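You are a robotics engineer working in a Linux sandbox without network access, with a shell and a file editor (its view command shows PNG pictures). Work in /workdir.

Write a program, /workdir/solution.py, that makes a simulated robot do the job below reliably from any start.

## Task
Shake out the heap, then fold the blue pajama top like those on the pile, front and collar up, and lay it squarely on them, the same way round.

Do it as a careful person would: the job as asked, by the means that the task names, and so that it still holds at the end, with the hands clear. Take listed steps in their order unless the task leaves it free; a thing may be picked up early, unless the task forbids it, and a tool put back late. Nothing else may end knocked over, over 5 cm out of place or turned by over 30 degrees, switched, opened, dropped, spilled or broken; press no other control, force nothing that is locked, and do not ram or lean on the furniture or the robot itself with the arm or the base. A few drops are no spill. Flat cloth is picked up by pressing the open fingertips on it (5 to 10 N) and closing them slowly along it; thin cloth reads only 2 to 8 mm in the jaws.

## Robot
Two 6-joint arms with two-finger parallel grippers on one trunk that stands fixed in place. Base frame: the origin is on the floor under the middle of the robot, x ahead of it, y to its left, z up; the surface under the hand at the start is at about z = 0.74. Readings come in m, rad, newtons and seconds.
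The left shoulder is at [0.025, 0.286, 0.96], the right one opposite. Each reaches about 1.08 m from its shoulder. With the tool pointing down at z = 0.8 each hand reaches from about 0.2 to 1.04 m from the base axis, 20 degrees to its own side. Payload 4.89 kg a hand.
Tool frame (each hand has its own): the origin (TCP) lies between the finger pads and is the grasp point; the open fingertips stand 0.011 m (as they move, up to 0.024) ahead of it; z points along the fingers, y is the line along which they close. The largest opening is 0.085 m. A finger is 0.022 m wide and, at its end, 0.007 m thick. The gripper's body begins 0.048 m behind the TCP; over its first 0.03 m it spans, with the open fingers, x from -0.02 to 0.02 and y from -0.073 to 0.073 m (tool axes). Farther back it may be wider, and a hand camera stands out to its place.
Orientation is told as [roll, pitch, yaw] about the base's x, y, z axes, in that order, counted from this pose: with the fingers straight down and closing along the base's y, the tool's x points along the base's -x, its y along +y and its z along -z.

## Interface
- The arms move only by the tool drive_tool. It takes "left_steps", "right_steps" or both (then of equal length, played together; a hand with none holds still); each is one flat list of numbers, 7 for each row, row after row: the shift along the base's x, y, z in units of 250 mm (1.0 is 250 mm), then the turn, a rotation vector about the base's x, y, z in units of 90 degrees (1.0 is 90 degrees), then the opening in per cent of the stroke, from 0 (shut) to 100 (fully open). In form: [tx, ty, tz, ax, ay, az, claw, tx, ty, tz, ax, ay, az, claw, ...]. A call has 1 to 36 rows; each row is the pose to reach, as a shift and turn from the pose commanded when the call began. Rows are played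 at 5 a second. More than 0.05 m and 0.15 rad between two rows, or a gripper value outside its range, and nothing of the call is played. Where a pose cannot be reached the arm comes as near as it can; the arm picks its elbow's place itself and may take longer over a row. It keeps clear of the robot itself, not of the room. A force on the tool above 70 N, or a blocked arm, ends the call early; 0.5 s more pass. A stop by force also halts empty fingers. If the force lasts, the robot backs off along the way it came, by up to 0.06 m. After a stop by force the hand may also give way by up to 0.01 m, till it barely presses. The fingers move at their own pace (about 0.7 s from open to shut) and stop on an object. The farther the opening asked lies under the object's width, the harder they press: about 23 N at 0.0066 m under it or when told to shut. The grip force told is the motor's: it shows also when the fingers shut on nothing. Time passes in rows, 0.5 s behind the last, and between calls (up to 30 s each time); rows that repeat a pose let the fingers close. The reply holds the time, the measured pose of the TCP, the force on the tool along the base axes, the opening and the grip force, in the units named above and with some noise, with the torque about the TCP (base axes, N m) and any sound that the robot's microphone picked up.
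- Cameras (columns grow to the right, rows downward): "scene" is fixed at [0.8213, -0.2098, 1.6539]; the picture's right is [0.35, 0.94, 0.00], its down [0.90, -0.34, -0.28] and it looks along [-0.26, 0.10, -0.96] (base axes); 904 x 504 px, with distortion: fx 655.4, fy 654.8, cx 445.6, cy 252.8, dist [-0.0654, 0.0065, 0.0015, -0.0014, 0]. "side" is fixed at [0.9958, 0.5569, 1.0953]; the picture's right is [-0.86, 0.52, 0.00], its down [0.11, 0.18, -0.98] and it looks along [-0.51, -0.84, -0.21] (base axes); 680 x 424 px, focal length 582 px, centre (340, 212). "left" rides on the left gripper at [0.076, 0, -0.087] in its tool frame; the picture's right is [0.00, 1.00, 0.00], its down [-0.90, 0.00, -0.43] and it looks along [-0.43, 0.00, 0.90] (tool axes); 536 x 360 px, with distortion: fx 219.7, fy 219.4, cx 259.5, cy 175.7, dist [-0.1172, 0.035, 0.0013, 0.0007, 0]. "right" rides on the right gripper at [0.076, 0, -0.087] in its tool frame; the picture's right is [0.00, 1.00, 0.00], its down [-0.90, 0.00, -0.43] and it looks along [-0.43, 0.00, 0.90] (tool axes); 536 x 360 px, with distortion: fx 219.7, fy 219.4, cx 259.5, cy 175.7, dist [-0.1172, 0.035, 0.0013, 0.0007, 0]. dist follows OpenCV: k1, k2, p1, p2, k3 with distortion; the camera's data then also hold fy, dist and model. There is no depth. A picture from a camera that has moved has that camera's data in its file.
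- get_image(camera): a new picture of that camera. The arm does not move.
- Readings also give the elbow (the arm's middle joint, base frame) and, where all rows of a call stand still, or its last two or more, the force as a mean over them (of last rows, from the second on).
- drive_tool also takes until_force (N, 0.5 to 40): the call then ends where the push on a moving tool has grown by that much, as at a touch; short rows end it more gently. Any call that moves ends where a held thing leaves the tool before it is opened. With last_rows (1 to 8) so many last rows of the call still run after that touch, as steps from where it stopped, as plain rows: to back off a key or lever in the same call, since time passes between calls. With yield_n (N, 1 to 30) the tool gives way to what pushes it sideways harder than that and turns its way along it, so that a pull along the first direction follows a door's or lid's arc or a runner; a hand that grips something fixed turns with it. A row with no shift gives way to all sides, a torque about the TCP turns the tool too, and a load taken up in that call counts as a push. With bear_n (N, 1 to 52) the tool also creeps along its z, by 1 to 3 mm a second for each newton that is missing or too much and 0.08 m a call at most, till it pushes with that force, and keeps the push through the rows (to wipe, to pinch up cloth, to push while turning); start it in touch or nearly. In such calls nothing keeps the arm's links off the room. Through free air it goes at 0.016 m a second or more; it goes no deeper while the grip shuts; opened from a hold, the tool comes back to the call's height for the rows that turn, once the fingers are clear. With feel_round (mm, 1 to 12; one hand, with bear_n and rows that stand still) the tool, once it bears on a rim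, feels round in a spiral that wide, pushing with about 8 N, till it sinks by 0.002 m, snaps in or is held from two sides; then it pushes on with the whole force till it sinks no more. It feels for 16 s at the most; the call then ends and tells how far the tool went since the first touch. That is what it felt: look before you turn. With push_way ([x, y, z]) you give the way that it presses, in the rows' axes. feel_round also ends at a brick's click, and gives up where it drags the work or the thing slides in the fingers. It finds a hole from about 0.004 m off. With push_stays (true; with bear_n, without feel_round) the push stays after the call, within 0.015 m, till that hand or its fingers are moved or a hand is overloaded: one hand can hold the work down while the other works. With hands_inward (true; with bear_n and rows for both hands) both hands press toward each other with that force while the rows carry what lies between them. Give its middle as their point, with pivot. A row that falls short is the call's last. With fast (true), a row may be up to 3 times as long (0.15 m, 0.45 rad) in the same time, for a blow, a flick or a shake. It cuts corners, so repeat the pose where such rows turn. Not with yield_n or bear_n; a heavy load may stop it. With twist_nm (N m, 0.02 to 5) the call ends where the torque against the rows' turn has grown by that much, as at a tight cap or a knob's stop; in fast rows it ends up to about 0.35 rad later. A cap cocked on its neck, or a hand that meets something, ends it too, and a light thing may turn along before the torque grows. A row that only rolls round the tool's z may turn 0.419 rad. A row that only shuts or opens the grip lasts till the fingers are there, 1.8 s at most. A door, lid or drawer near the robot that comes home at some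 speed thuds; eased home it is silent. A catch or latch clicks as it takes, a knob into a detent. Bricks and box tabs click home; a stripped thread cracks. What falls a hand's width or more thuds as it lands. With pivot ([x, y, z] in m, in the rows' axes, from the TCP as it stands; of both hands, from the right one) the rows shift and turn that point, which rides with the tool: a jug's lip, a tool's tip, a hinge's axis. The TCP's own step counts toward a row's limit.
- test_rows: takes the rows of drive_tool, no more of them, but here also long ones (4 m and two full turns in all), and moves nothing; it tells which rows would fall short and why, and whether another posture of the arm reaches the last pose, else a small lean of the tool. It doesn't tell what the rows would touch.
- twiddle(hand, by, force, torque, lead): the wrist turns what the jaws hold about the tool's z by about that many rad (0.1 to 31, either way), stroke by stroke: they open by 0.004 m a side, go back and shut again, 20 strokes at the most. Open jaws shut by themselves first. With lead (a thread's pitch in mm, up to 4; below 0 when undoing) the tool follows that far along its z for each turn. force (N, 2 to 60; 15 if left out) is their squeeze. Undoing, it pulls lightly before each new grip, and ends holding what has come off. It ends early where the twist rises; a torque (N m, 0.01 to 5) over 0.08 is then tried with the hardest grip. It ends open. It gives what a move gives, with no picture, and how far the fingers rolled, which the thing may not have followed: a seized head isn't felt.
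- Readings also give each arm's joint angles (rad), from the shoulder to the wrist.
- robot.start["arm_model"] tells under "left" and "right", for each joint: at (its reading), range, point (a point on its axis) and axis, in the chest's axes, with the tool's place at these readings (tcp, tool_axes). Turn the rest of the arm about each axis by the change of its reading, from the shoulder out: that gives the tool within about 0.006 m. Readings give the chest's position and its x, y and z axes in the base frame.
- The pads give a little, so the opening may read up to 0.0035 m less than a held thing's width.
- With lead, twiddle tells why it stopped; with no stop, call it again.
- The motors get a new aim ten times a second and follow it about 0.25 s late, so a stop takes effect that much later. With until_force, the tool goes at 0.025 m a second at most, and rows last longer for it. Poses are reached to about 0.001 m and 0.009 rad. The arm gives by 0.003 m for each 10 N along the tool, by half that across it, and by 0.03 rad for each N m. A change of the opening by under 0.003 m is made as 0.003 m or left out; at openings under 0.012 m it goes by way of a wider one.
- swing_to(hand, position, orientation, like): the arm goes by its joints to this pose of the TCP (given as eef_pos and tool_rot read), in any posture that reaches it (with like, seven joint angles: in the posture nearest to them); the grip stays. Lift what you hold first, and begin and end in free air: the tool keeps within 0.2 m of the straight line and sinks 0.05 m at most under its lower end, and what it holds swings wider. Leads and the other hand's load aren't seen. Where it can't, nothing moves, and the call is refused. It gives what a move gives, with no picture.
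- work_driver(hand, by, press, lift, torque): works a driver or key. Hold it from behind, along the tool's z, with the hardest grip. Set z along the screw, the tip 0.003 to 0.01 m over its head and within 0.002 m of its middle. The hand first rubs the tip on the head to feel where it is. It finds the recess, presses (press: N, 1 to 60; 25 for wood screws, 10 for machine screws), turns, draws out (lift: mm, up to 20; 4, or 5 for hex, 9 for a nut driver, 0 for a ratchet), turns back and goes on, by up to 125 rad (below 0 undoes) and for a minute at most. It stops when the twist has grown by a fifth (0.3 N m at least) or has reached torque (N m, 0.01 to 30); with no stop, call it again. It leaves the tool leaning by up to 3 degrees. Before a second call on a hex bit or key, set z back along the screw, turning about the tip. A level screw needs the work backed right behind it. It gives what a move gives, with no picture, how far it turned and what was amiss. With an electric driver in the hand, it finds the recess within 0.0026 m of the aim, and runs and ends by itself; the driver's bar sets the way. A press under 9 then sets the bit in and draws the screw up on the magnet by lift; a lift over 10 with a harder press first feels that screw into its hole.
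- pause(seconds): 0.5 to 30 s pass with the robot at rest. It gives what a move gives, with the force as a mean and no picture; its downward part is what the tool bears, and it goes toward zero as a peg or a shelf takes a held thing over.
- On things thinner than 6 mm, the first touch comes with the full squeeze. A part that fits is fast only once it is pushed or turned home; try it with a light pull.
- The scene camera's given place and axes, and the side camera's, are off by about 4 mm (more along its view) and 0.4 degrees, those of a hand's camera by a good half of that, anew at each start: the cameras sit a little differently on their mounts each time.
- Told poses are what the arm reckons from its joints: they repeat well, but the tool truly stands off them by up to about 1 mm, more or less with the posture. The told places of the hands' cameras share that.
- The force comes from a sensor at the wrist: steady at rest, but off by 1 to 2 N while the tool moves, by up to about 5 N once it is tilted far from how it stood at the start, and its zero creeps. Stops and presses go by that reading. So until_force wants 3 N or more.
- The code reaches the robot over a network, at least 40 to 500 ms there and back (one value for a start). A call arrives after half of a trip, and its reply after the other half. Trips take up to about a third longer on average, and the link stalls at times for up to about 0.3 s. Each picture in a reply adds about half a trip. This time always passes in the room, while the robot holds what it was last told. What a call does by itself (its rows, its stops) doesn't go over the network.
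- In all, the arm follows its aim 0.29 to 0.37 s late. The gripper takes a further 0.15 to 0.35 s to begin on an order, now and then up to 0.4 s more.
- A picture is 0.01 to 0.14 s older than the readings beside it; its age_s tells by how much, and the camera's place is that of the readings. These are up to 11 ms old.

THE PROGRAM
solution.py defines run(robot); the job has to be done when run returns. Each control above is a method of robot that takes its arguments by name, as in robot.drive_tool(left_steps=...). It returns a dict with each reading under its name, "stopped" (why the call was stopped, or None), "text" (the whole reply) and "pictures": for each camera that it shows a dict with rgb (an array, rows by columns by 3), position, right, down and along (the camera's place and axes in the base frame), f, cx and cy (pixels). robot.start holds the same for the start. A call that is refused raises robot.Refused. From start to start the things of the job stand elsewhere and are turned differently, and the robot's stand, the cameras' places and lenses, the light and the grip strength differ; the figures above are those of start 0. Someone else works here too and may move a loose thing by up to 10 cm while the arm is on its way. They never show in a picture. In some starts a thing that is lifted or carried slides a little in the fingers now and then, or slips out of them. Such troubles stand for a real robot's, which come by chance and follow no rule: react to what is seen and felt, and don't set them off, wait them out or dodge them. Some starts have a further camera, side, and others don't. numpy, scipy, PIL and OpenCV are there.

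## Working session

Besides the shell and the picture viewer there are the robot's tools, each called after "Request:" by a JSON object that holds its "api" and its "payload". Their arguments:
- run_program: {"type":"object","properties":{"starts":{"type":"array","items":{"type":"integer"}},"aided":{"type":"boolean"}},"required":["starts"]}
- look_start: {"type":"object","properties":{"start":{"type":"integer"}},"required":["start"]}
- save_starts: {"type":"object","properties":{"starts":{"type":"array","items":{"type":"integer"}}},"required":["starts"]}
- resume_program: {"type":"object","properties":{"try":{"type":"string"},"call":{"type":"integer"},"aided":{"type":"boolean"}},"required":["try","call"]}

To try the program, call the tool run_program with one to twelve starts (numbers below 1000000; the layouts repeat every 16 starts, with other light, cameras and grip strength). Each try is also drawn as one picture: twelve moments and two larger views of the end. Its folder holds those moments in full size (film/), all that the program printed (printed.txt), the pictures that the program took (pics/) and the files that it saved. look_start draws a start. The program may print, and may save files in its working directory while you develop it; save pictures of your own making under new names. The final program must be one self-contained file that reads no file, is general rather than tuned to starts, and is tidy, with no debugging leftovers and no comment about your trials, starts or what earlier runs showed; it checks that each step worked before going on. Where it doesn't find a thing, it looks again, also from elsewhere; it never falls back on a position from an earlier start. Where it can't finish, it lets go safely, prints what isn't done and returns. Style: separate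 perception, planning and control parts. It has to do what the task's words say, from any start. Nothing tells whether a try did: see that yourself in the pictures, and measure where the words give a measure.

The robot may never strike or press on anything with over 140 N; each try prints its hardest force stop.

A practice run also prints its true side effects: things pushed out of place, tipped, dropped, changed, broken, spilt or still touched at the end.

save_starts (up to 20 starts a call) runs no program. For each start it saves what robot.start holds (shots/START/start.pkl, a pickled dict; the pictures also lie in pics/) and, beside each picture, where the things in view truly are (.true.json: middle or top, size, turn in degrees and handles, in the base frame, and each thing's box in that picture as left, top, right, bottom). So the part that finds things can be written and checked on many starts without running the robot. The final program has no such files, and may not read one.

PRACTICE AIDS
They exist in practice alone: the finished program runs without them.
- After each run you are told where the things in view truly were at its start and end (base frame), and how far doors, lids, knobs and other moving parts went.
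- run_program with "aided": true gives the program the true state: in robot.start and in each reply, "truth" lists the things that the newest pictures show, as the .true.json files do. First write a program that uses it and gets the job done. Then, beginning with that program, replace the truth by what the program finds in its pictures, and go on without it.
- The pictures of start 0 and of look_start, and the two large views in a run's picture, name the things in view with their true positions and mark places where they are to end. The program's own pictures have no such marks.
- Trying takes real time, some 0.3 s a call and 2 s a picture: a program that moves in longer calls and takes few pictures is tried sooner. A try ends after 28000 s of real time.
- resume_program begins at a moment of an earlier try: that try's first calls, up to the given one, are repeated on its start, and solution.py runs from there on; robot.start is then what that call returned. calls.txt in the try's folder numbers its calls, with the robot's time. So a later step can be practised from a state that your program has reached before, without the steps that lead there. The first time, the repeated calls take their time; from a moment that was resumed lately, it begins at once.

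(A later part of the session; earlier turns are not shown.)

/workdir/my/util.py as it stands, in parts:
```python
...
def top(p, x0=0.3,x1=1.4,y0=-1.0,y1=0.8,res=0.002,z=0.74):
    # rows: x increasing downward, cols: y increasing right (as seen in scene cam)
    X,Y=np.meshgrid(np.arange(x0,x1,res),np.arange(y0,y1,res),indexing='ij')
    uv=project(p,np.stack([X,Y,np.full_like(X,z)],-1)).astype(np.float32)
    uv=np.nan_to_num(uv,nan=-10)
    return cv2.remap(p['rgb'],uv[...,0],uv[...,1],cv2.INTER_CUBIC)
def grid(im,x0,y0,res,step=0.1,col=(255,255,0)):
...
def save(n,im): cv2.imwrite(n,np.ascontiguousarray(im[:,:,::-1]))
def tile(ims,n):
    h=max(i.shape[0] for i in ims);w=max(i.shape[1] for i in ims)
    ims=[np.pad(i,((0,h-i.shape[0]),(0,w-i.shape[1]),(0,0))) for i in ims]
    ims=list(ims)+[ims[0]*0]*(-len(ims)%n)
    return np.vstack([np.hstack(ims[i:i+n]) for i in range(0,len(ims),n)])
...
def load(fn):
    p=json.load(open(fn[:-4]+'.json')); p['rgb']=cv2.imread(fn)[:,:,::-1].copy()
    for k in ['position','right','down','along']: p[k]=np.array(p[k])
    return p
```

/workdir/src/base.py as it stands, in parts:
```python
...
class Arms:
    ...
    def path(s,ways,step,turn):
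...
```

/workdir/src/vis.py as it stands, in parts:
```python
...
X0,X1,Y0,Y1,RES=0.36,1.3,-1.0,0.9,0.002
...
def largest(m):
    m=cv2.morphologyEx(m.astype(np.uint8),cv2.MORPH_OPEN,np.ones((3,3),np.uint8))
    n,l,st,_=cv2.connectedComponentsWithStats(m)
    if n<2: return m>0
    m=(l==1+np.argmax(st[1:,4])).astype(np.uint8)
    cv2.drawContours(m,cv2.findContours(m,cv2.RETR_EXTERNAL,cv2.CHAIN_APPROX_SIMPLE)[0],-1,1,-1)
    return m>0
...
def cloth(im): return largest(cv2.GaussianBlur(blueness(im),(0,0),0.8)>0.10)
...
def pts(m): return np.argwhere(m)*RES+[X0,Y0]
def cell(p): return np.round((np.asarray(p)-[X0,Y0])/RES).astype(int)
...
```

View /workdir/my/m0.png

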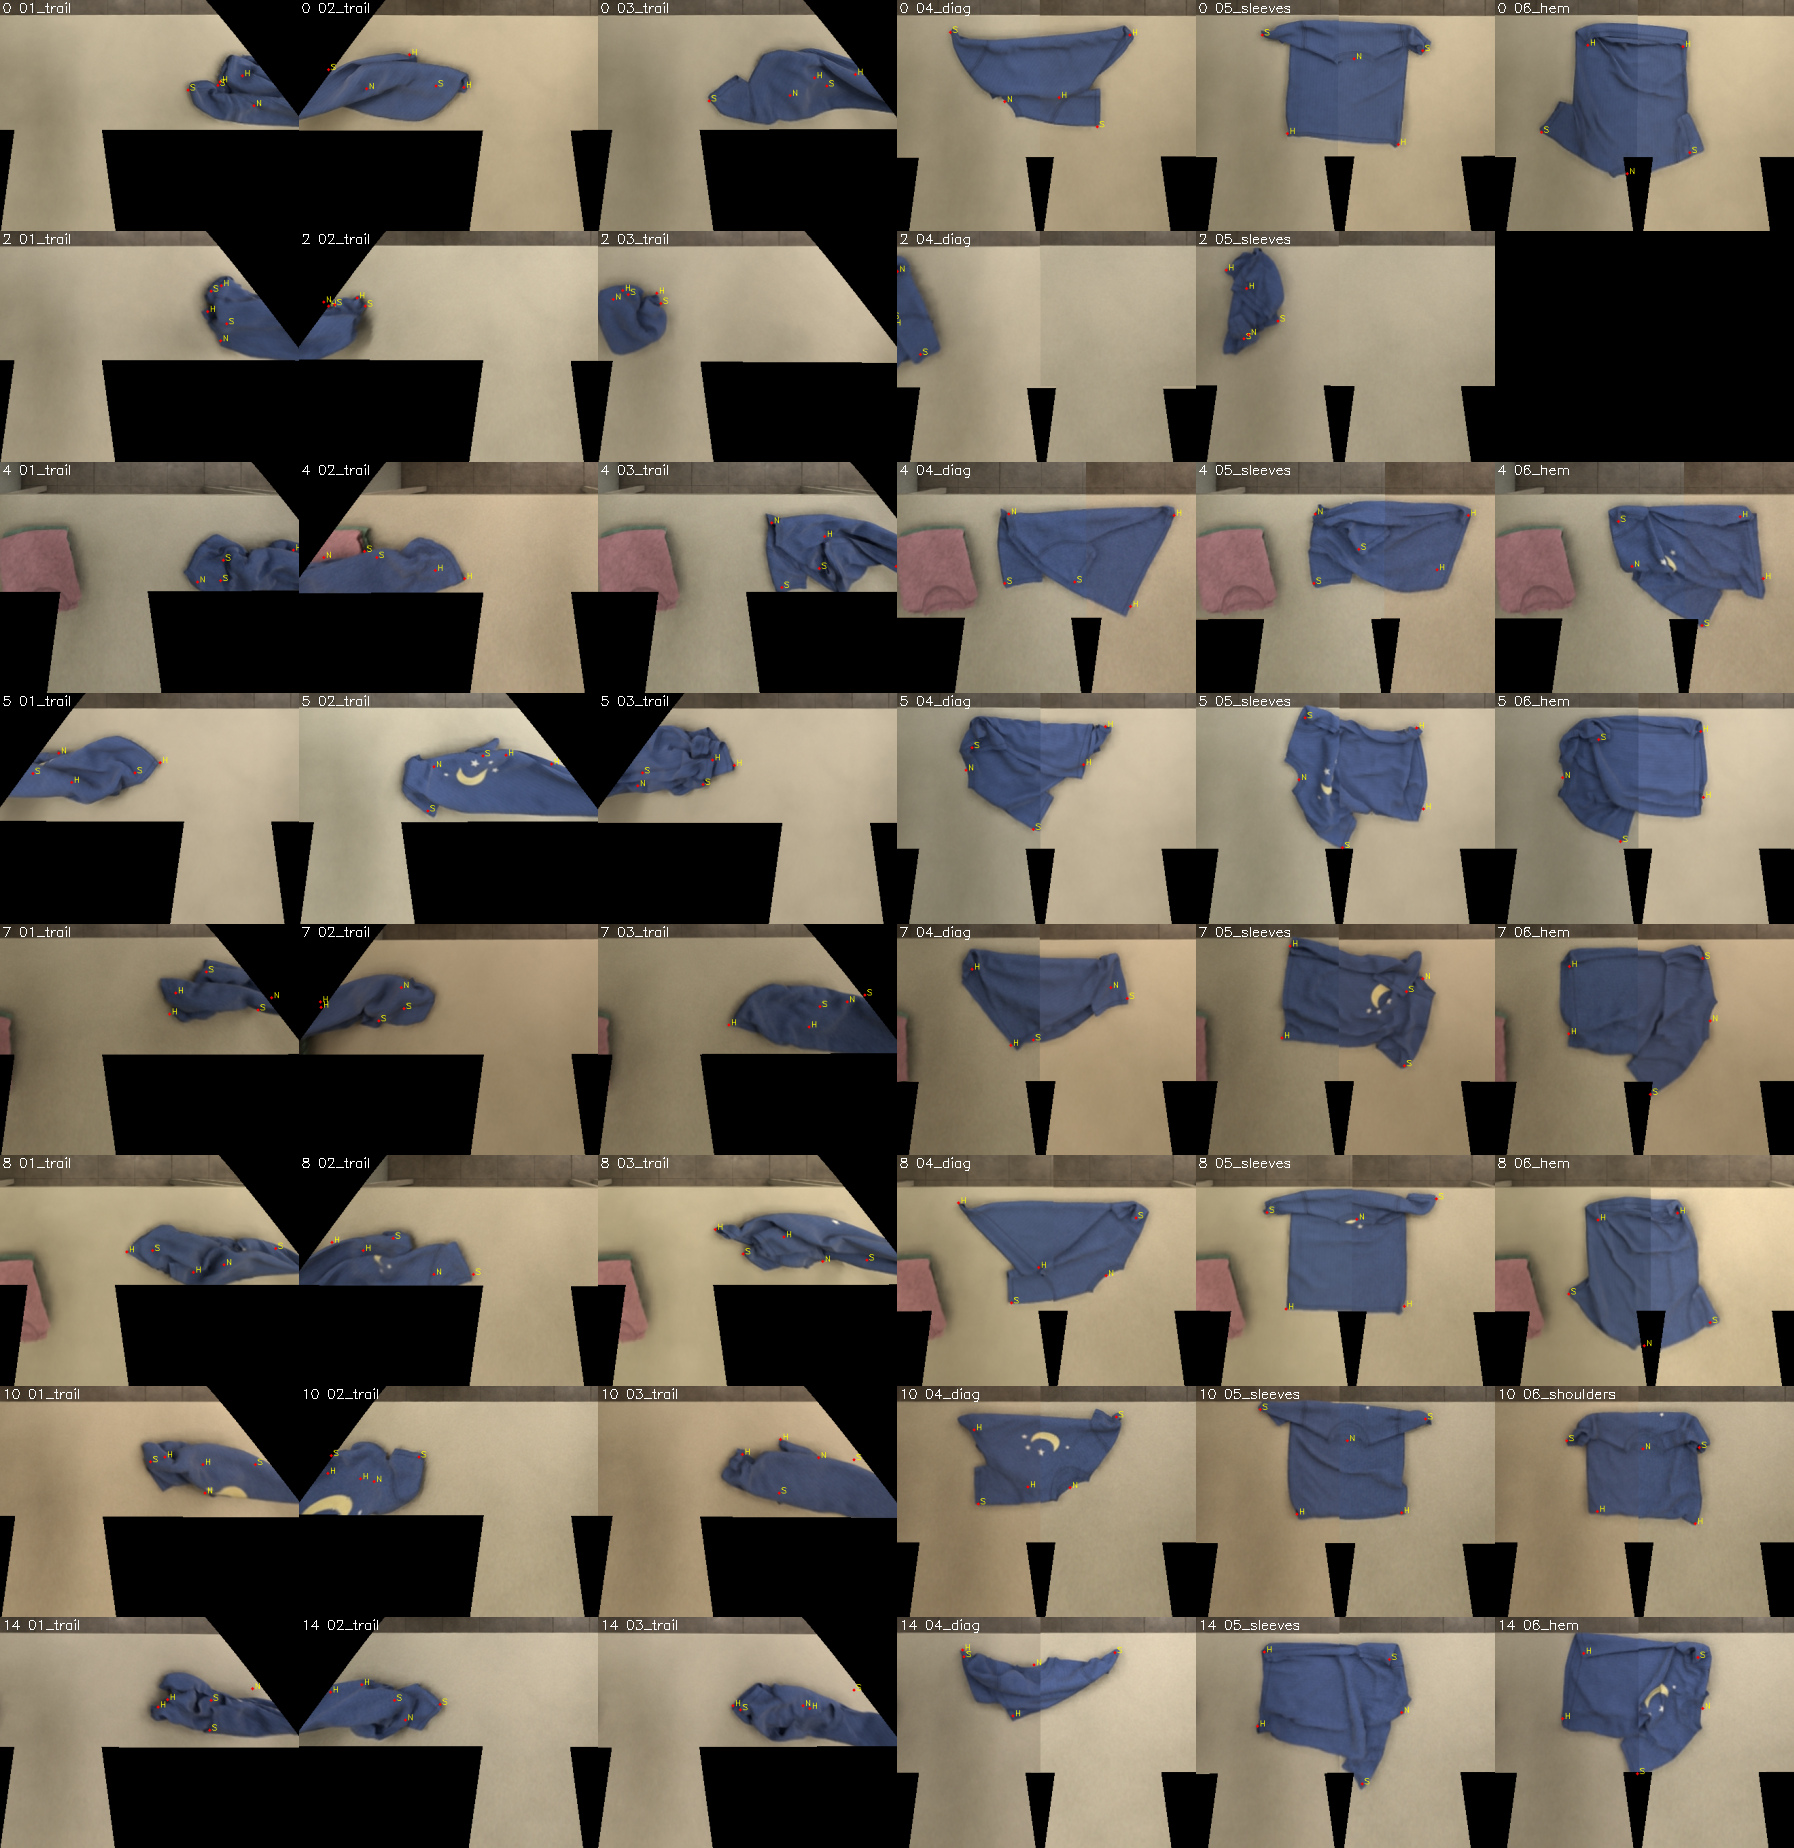

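```bash
cd /workdir/runs; for s in 0 8 7 10; do echo == $s; cat 004_start$s/log.txt | grep -E "chord|stretch|^pinch #|^up|resync|stopped" | sed -E 's/p\[[^]]*\]//g' | cut -c1-150; done | head -75; cd ../my; python3 -c "
from util import *
import glob
ims=[]
for s,k in [(0,-1),(0,-2),(8,-1),(7,-2),(10,-3),(7,-1)]:
    f=sorted(glob.glob(f'../runs/004_start{s}/pics/*scene.png'))[k]
    im=top(load(f),0.5,1.1,-0.33,0.33,0.0011,z=0.745)
    ims.append(grid(np.clip(im*1.4,0,255).astype(np.uint8),0.5,-0.33,0.0011,col=(255,0,0)))
save('m1.png',tile(ims,3))
"
```

```text
== 0
pinch #5 t=12.3/197 l  F[0.6, -1.3, 7.9] gap 0.0084 gf 13| r  F[0.1, 0.3, -0.9] gap 0.0852 gf 0|
chord 0.203
pinch #10 t=23.9/387 l  F[0.1, -0.1, -0.3] gap 0.0068 gf 9| r  F[0.0, -0.6, 4.1] gap 0.0040 gf 15|
chord 0.425
pinch #15 t=38.6/582 l  F[0.8, -0.3, 9.0] gap 0.0048 gf 23| r  F[0.1, 0.7, -0.5] gap 0.0036 gf 15|
chord 0.443
pinch #20 t=53.5/762 l  F[0.4, -0.3, -0.8] gap 0.0040 gf 23| r  F[-0.2, -0.4, 4.2] gap 0.0044 gf 14|
up #21 t=55.7/788 l  F[0.3, -0.3, -0.4] gap 0.0040 gf 22| r  F[-0.4, 0.8, -1.0] gap 0.0044 gf 15|
stretch 0.443 #22 t=58.0/809 l  F[0.3, -0.7, -0.8] gap 0.0040 gf 23| r  F[-0.4, 1.3, -1.5] gap 0.0044 gf 15|
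stretch 0.463 #23 t=59.5/824 l  F[0.0, -1.0, -1.4] gap 0.0040 gf 23| r  F[-0.5, 1.2, -0.7] gap 0.0044 gf 14|
stretch 0.483 #24 t=61.0/838 l  F[0.0, -1.2, -0.9] gap 0.0040 gf 22| r  F[-0.4, 1.3, -1.0] gap 0.0044 gf 14|
pinch #30 t=86.7/1072 l  F[1.0, -0.3, 4.8] gap 0.0036 gf 22| r  F[0.3, 0.0, 0.6] gap 0.0040 gf 23|
up #31 t=89.1/1102 l  F[0.4, -2.4, -0.9] gap 0.0036 gf 23| r  F[-0.9, 2.1, -1.3] gap 0.0040 gf 23|
stretch 0.440 #32 t=90.6/1116 l  F[0.9, -4.5, -0.9] gap 0.0040 gf 22| r  F[-0.6, 5.7, -1.2] gap 0.0040 gf 23|
pinch #38 t=110.4/1302 l  F[0.3, -2.3, 4.7] gap 0.0024 gf 8| r  F[0.7, 1.6, 2.8] gap 0.0040 gf 23|
up #39 t=112.7/1327 l  F[0.5, -0.9, -2.0] gap 0.0024 gf 7| r  F[0.1, 0.8, -1.4] gap 0.0040 gf 23|
stretch 0.290 #40 t=114.3/1339 l  F[0.1, -2.2, -1.1] gap 0.0024 gf 8| r  F[-0.5, 2.5, -1.1] gap 0.0040 gf 23|
stretch 0.310 #41 t=115.8/1349 l  F[0.1, -5.1, -1.1] gap 0.0024 gf 7| r  F[-0.5, 5.6, -0.8] gap 0.0040 gf 23|
== 8
pinch #5 t=9.9/98 l  F[0.9, -0.7, 9.2] gap 0.0045 gf 26| r  F[-0.8, 0.0, 0.4] gap 0.0853 gf 0|
chord 0.399
pinch #10 t=25.3/351 l  F[-0.4, -0.8, -0.4] gap 0.0040 gf 26| r  F[-0.5, 0.8, 4.1] gap 0.0035 gf 26|
chord 0.437
pinch #15 t=44.2/596 l  F[0.6, 0.6, 4.3] gap 0.0040 gf 10| r  F[-1.1, 0.0, -0.5] gap 0.0035 gf 26|
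chord 0.457
pinch #20 t=59.5/778 l  F[-0.2, -0.6, -0.7] gap 0.0040 gf 9| r  F[-1.1, -0.2, 3.2] gap 0.0032 gf 26|
up #21 t=61.8/808 l  F[-0.4, -0.2, -1.2] gap 0.0040 gf 9| r  F[-1.2, 0.7, 0.0] gap 0.0032 gf 26|
stretch 0.457 #22 t=63.4/824 l  F[-0.4, -1.8, -0.6] gap 0.0040 gf 10| r  F[-1.7, 1.2, 0.2] gap 0.0032 gf 26|
stretch 0.477 #23 t=65.1/839 l  F[-0.6, -1.3, -1.1] gap 0.0040 gf 9| r  F[-0.5, 0.3, -0.6] gap 0.0032 gf 26|
stretch 0.497 #24 t=66.7/855 l  F[-0.7, -1.9, -1.0] gap 0.0040 gf 9| r  F[-1.0, 1.6, -0.2] gap 0.0032 gf 25|
pinch #30 t=83.7/1018 l  F[-0.5, -1.3, 11.9] gap 0.0035 gf 26| r  F[-1.5, 0.3, 3.9] gap 0.0035 gf 26|
up #31 t=87.1/1056 l  F[-0.7, -1.3, -1.3] gap 0.0032 gf 26| r  F[-0.9, 0.7, 0.3] gap 0.0032 gf 26|
stretch 0.440 #32 t=88.7/1069 l  F[-0.6, -2.7, -1.3] gap 0.0032 gf 26| r  F[-0.6, 1.5, 0.7] gap 0.0032 gf 26|
stretch 0.460 #33 t=90.3/1084 l  F[-0.7, -4.0, -1.1] gap 0.0032 gf 26| r  F[-0.4, 3.8, -0.3] gap 0.0032 gf 26|
stretch 0.480 #34 t=92.0/1099 l  F[-0.9, -7.5, -1.4] gap 0.0032 gf 26| r  F[-1.3, 6.5, 0.7] gap 0.0032 gf 26|
pinch #40 t=118.9/1324 l  F[-0.4, -1.5, 4.7] gap 0.0027 gf 7| r  F[-0.1, 1.2, 3.5] gap 0.0040 gf 17|
up #41 t=121.5/1351 l  F[-0.6, -1.4, -1.5] gap 0.0025 gf 8| r  F[-0.7, 0.1, 0.0] gap 0.0040 gf 17|
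stretch 0.298 #42 t=123.1/1361 l  F[-0.5, -2.7, -0.9] gap 0.0025 gf 8| r  F[-1.6, 2.2, -1.2] gap 0.0040 gf 17|
stretch 0.318 #43 t=124.7/1374 l  F[-0.7, -5.1, -1.3] gap 0.0027 gf 8| r  F[-0.2, 4.5, -0.7] gap 0.0040 gf 17|
stretch 0.338 #44 t=126.4/1387 l  F[-0.1, -8.6, -1.4] gap 0.0032 gf 9| r  F[-0.8, 7.8, -0.5] gap 0.0040 gf 17|
== 7
pinch #5 t=7.1/97 l  F[-1.8, -0.3, 15.5] gap 0.0063 gf 13| r  F[0.1, 0.5, 0.0] gap 0.0852 gf 0|
chord 0.281
pinch #10 t=19.1/280 l  F[0.1, 0.9, -0.6] gap 0.0048 gf 24| r  F[0.2, -1.2, 8.3] gap 0.0036 gf 24|
chord 0.335
pinch #15 t=33.7/461 l  F[-0.2, 0.0, 8.0] gap 0.0048 gf 24| r  F[0.4, -0.4, -0.6] gap 0.0033 gf 24|
chord 0.381
pinch #20 t=52.1/681 l  F[-0.1, 1.0, -1.2] gap 0.0045 gf 24| r  F[0.3, 0.5, 4.3] gap 0.0027 gf 9|
up #21 t=54.4/703 l  F[-0.1, 0.6, -1.0] gap 0.0045 gf 23| r  F[1.2, 0.9, -0.6] gap 0.0024 gf 8|
stretch 0.381 #22 t=55.6/712 l  F[-0.2, 0.5, -1.1] gap 0.0045 gf 24| r  F[0.3, 1.8, 0.1] gap 0.0024 gf 8|
stretch 0.401 #23 t=57.8/726 l  F[0.2, 0.6, -1.2] gap 0.0045 gf 24| r  F[0.6, 1.4, -0.2] gap 0.0027 gf 8|
stretch 0.421 #24 t=59.0/736 l  F[0.4, 0.6, -1.0] gap 0.0045 gf 24| r  F[0.1, 1.3, 0.6] gap 0.0027 gf 8|
pinch #30 t=73.0/870 l  F[-1.0, 0.5, 9.7] gap 0.0081 gf 15| r  F[0.9, -0.5, 2.9] gap 0.0033 gf 24|
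up #31 t=75.0/902 l  F[-1.2, -9.2, -2.1] gap 0.0081 gf 15| r  F[1.8, 10.4, 0.1] gap 0.0045 gf 24|
stretch 0.440 #32 t=76.3/918 l  F[-0.9, -14.1, -2.1] gap 0.0087 gf 17| r  F[1.4, 16.0, 1.0] gap 0.0057 gf 23|
pinch #38 t=90.1/1041 l  F[-0.1, -0.2, 3.7] gap 0.0039 gf 16| r  F[0.9, -0.2, 4.8] gap 0.0024 gf 24|
up #39 t=92.2/1075 l  F[0.5, 1.1, -1.6] gap 0.0039 gf 16| r  F[0.8, 1.0, -0.5] gap 0.0024 gf 24|
stretch 0.340 #40 t=93.4/1088 l  F[0.3, 0.6, -1.1] gap 0.0039 gf 16| r  F[0.9, 0.7, -0.1] gap 0.0024 gf 23|
stretch 0.360 #41 t=94.7/1103 l  F[-0.1, -0.1, -1.2] gap 0.0039 gf 16| r  F[1.1, 2.2, -0.2] gap 0.0024 gf 23|
stretch 0.380 #42 t=96.0/1117 l  F[-0.5, -2.2, -1.2] gap 0.0039 gf 17| r  F[0.2, 3.9, 0.1] gap 0.0024 gf 24|
== 10
pinch #5 t=7.2/63 l  F[0.1, -0.1, 6.2] gap 0.0059 gf 24| r  F[0.0, -0.7, -0.1] gap 0.0853 gf 0|
chord 0.327
pinch #10 t=18.4/262 l  F[0.2, -0.2, 0.6] gap 0.0056 gf 23| r  F[-0.8, -0.4, 6.1] gap 0.0077 gf 20|
chord 0.311
pinch #15 t=31.3/441 l  F[0.4, -0.8, 3.8] gap 0.0031 gf 32| r  F[0.5, -0.4, 0.0] gap 0.0068 gf 18|
chord 0.406
pinch #20 t=46.0/618 l  F[-0.2, 0.0, 0.1] gap 0.0031 gf 32| r  F[-0.5, -0.9, 4.7] gap 0.0047 gf 32|
up #21 t=48.8/653 l  F[0.4, 0.0, -0.2] gap 0.0031 gf 32| r  F[0.4, 0.1, -0.6] gap 0.0047 gf 32|
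stretch 0.406 #22 t=51.0/677 l  F[0.2, -0.8, -1.2] gap 0.0031 gf 32| r  F[0.4, 0.1, -0.1] gap 0.0047 gf 32|
stretch 0.426 #23 t=52.4/689 l  F[-0.2, -0.9, -0.3] gap 0.0031 gf 31| r  F[0.6, 0.7, 0.0] gap 0.0047 gf 32|
stretch 0.446 #24 t=53.7/701 l  F[-0.6, -2.1, -0.1] gap 0.0031 gf 32| r  F[0.2, 1.9, -0.1] gap 0.0047 gf 32|
pinch #30 t=77.3/928 l  F[0.5, -0.2, 3.1] gap 0.0040 gf 32| r  F[-0.2, 0.1, 4.5] gap 0.0037 gf 32|
up #31 t=79.7/971 l  F[-0.3, -0.1, -0.6] gap 0.0040 gf 31| r  F[1.1, 0.3, -0.2] gap 0.0037 gf 31|
```

View /workdir/my/m1.png

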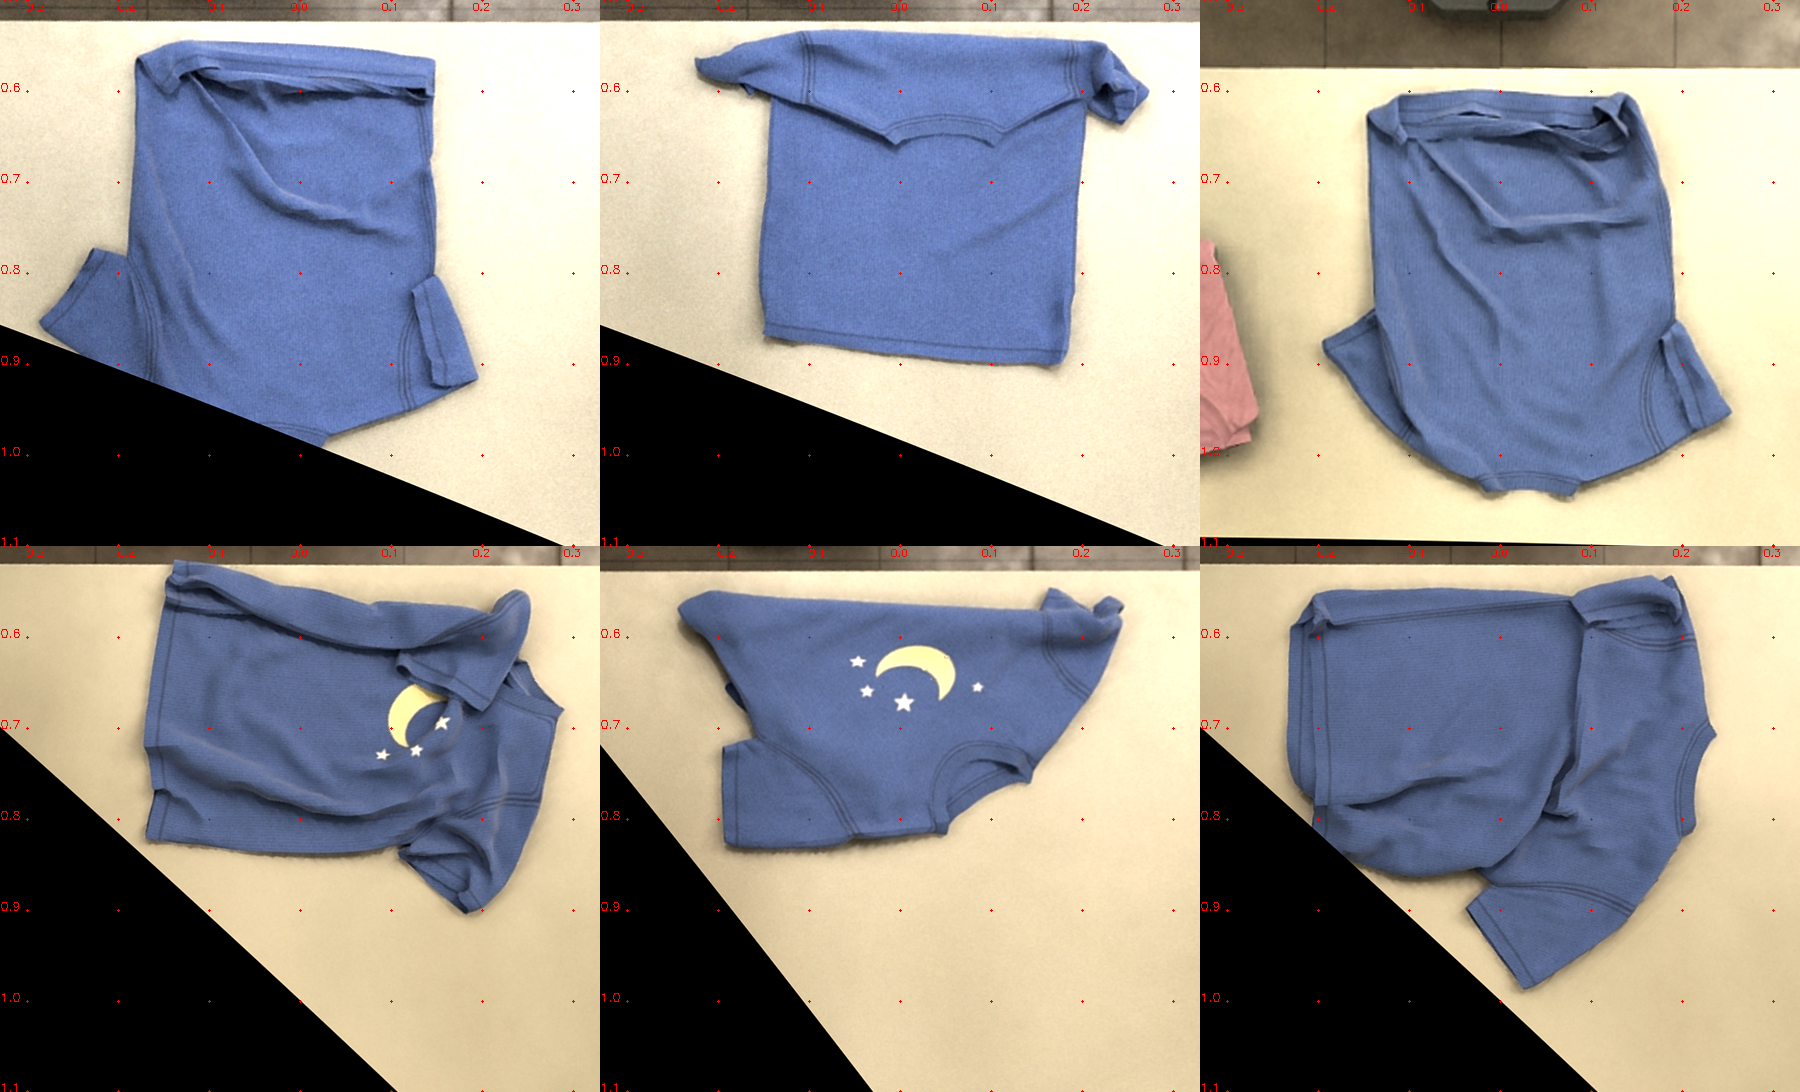

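```bash
cd /workdir/runs; awk '{printf "%s:%.1f%s ",$1,$2-p,($4=="get_image"?"i":""); p=$2}' 004_start0/calls.txt; echo; awk '{printf "%s:%.1f%s ",$1,$2-p,($4=="get_image"?"i":""); p=$2}' 004_start7/calls.txt; echo; grep -oE "^\S+ (0\.[0-9]+ )?#[0-9]+ t=[0-9./]+|pinch at.*" 004_start0/log.txt | tr '\n' ';'; cd ../my;  python3 -c "
from util import *
import glob
ims=[]
for s,k,c in [(0,-1,'left'),(10,-3,'right'),(7,-2,'left')]:
    f=sorted(glob.glob(f'../runs/004_start{s}/pics/*{c}.png'))[k]
    im=top(load(f),0.5,1.1,-0.33,0.33,0.0011,z=0.745)
    ims.append(grid(np.clip(im*1.4,0,255).astype(np.uint8),0.5,-0.33,0.0011,col=(255,0,0)))
save('m1.png',tile(ims,3))
"
```

```text
1:1.4 2:0.2i 3:0.3i 4:0.4i 5:10.0 6:3.0 7:2.9 8:0.2i 9:0.3i 10:5.2 11:4.9 12:3.6 13:0.2i 14:0.3i 15:5.7 16:5.8 17:3.5 18:0.2i 19:0.4i 20:5.0 21:2.2 22:2.3 23:1.5 24:1.5 25:8.2 26:1.5 27:0.2i 28:0.3i 29:0.3i 30:15.2 31:2.4 32:1.5 33:7.2 34:1.6 35:0.2i 36:0.4i 37:0.3i 38:10.1 39:2.3 40:1.6 41:1.5 42:6.9 43:1.5 44:0.2i 45:0.4i 46:0.3i 
1:1.1 2:0.1i 3:0.1i 4:0.1i 5:5.7 6:3.3 7:3.5 8:0.1i 9:0.1i 10:5.0 11:5.7 12:3.4 13:0.0i 14:0.1i 15:5.4 16:5.6 17:3.3 18:0.0i 19:0.1i 20:9.4 21:2.3 22:1.2 23:2.2 24:1.2 25:7.1 26:1.2 27:0.2i 28:0.1i 29:0.1i 30:5.3 31:2.0 32:1.3 33:6.8 34:1.3 35:0.0i 36:0.1i 37:0.1i 38:5.5 39:2.1 40:1.2 41:1.3 42:1.3 43:6.6 44:1.2 45:0.1i 46:0.1i 47:0.1i 
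view #1 t=1.4/2;pinch at left [0.668, -0.071] yaw -0.899 tilt 0.0;pinch #5 t=12.3/197;shaken #6 t=15.3/254;laid #7 t=18.2/295;pinch at right [0.746, 0.159] yaw 1.221 tilt 0.05;pinch #10 t=23.9/387;shaken #11 t=28.8/456;laid #12 t=32.4/499;pinch at left [0.717, 0.055] yaw -1.35 tilt 0.0;pinch #15 t=38.6/582;shaken #16 t=44.4/660;laid #17 t=47.9/705;pinch at right [0.765, -0.07] yaw 1.36 tilt 0.0;pinch #20 t=53.5/762;up #21 t=55.7/788;stretch 0.443 #22 t=58.0/809;stretch 0.463 #23 t=59.5/824;stretch 0.483 #24 t=61.0/838;laid2 #25 t=69.2/926;pinch at left [0.824, 0.091] yaw -0.058 tilt 0.0;pinch at right [0.59, -0.247] yaw 0.648 tilt 0.0;pinch #30 t=86.7/1072;up #31 t=89.1/1102;stretch 0.440 #32 t=90.6/1116;laid2 #33 t=97.8/1190;pinch at left [0.887, 0.157] yaw 0.53 tilt 0.0;pinch at right [0.86, -0.131] yaw -0.726 tilt 0.0;pinch #38 t=110.4/1302;up #39 t=112.7/1327;stretch 0.290 #40 t=114.3/1339;stretch 0.310 #41 t=115.8/1349;laid2 #42 t=122.7/1413;
```

View /workdir/my/m1.png

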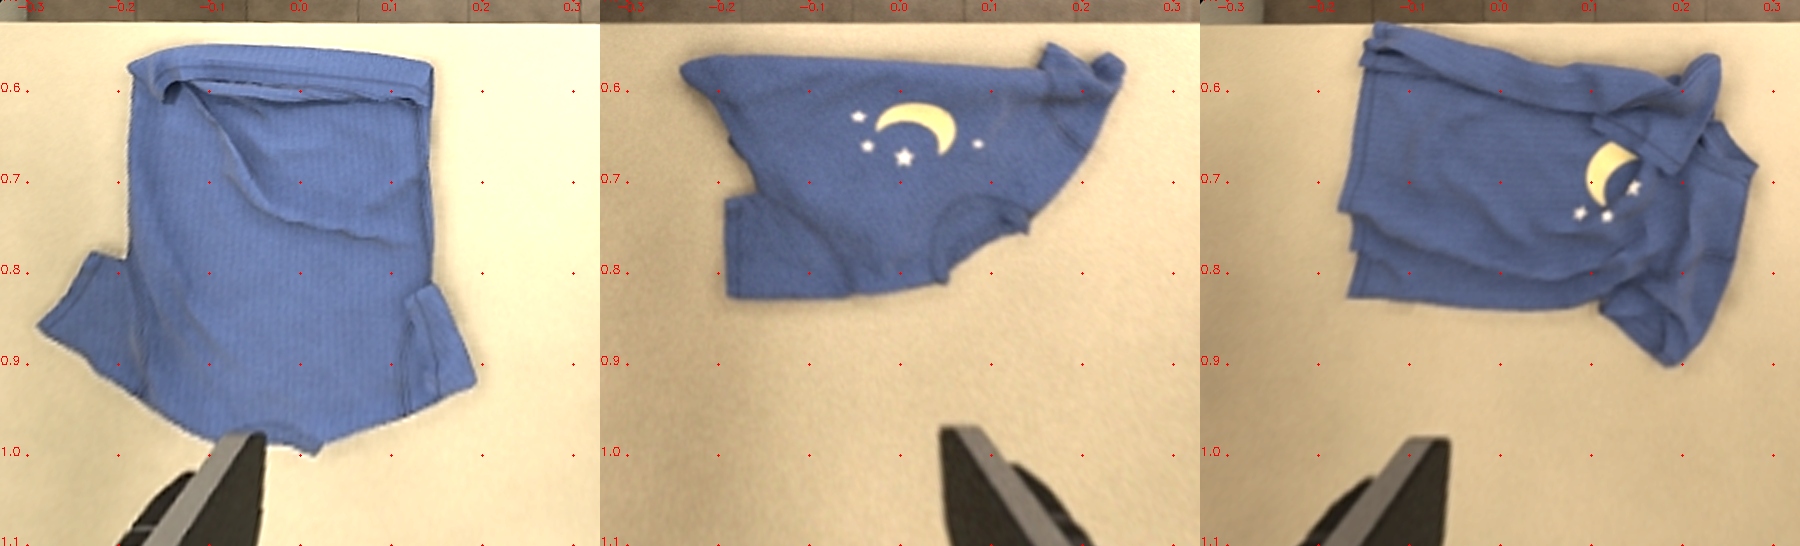

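```bash
cd /workdir; cat > src/model.py <<'E'
from scipy.optimize import minimize
HALF=np.array([[0.167,0.0],[0.171,0.255],[0.208,0.243],[0.263,0.328],[0.150,0.418],[0.070,0.452],[0.057,0.465],[0.025,0.446]])
OUTLINE=np.vstack([HALF,HALF[::-1]*[-1,1]])-[0,0.23]
NAMES=['H','A','C','S','T','n','N','m'];NAMES=NAMES+NAMES[::-1]
def turn(a): return np.array([[np.cos(a),-np.sin(a)],[np.sin(a),np.cos(a)]])
def clip_poly(P,d):
    out=[]
    for i in range(len(P)):
        if d[i-1]*d[i]<0: out.append(P[i-1]+(P[i]-P[i-1])*d[i-1]/(d[i-1]-d[i]))
        if d[i]<=0: out.append(P[i])
    return np.array(out).reshape(-1,2)
def folded(phi,rho):
    n=np.array([np.cos(phi),np.sin(phi)]);d=OUTLINE@n-rho
    a,b=clip_poly(OUTLINE,d),clip_poly(OUTLINE,-d)
    b=b-2*np.outer(b@n-rho,n)
    return [p for p in (a,b) if len(p)>2],OUTLINE-2*np.outer(np.maximum(d,0),n),d>0
CELL=0.004;NB=180
def raster(polys,c):
    m=np.zeros((NB,NB),np.uint8)
    for p in polys: cv2.fillPoly(m,[np.round((((p-c)/CELL)+NB/2)[:,::-1]*16).astype(np.int32)],1,shift=4)
    return m
ANG=np.arange(72)*2*np.pi/72
RAYS=np.arange(0,NB//2-2)[None,:,None]*np.stack([np.cos(ANG),np.sin(ANG)],1)[:,None,:]
def signature(m):
    M=cv2.moments(m,True);c=np.array([M['m01'],M['m10']])/M['m00']
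    ij=np.clip(np.round(RAYS+c).astype(int),0,NB-1)
    return (c-NB/2)*CELL,m[ij[...,0],ij[...,1]].sum(1)*CELL
_lib=[]
def library():
    if not _lib:
        keys=[(phi,rho) for rho in np.arange(0.01,0.27,0.02) for phi in np.arange(0,2*np.pi,np.pi/24)]
        s=[signature(raster(folded(*k)[0],0)) for k in keys]
        _lib.extend([np.array(keys),np.array([a for a,b in s]),np.array([b for a,b in s],np.float32)])
    return _lib
def fit(mask,n=8):
    c=pts(mask).mean(0)
    g=(np.arange(NB)-NB/2)*CELL
    u,v=np.meshgrid((g+c[1]-Y0)/RES,(g+c[0]-X0)/RES)
    m=cv2.remap(mask.astype(np.uint8),u.astype(np.float32),v.astype(np.float32),cv2.INTER_NEAREST)
    W=np.where(m,cv2.distanceTransform(m,cv2.DIST_L2,3),cv2.distanceTransform(1-m,cv2.DIST_L2,3))
    W=np.minimum(W,6).astype(np.float32)
    keys,cen,sig=library();_,s=signature(m)
    E=np.stack([np.abs(sig-np.roll(s,-k).astype(np.float32)).mean(1) for k in range(72)],1)
    def place(x):
        polys,kp,fl=folded(x[0],x[1]);R=turn(x[2]);t=c+x[3:]
        return [p@R.T+t for p in polys],kp@R.T+t,fl
    def cost(x): return float(W[raster(place(x)[0],c)!=m].sum())
    out=[];seen=[]
    for idx in np.argsort(E,axis=None)[:600]:
        i,k=divmod(idx,72);x=np.r_[keys[i],ANG[k],-turn(ANG[k])@cen[i]];kp=place(x)[1]
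        if any(min(np.abs(kp-q).max(),np.abs(kp[::-1]-q).max())<0.09 for q in seen): continue
        seen.append(kp)
        r=minimize(cost,x,method='Nelder-Mead',options=dict(initial_simplex=x+np.vstack([np.zeros(5),np.diag([.1,.015,.08,.01,.01])]),maxfev=120))
        polys,kp,fl=place(r.x);t=raster(polys,c)
        out.append(dict(cost=r.fun,iou=(t&m).sum()/(t|m).sum(),polys=polys,kp=kp,flap=fl,x=r.x))
        if len(out)>=n: break
    return sorted(out,key=lambda o:o['cost'])
E
cat > my/tfit.py <<'E'
import sys,glob,os,re,ast
os.chdir('/tmp')
exec(''.join(open(f'/workdir/src/{n}.py').read() for n in['base','vis','model']))
sys.path.insert(0,'/workdir/my');import util
ims=[]
for f in sorted(glob.glob('/workdir/runs/004_start*/v0[4-6]*.png')):
    s=f.split('start')[1].split('/')[0]
    if s in('2','13'):continue
    im=cv2.imread(f)[:,:,::-1].copy();m=cloth(im);m=largest(cv2.morphologyEx(m.astype(np.uint8),cv2.MORPH_CLOSE,np.ones((7,7))))
    t=time.time();r=fit(m);t=time.time()-t
    for p in r[0]['polys']: cv2.polylines(im,[cell(p)[:,::-1].astype(np.int32)],True,(0,255,0),1)
    for p,nm in zip(r[0]['kp'],NAMES):
        if nm in 'HSN': cv2.putText(im,nm,tuple(int(v) for v in cell(p)[::-1]),0,0.45,(255,255,255),1)
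    c=cell(pts(m).mean(0));im=np.ascontiguousarray(im[60:360,c[1]-150:c[1]+150])
    cv2.putText(im,'%s %s c%d i%.2f 2nd %d %.1fs'%(s,os.path.basename(f)[2],r[0]['cost'],r[0]['iou'],r[1]['cost'],t),(2,12),0,0.45,(255,255,255),1);ims.append(im)
util.save('/workdir/my/m0.png',util.tile(ims,6))
E
python3 my/tfit.py
```

```text
(no output)
```

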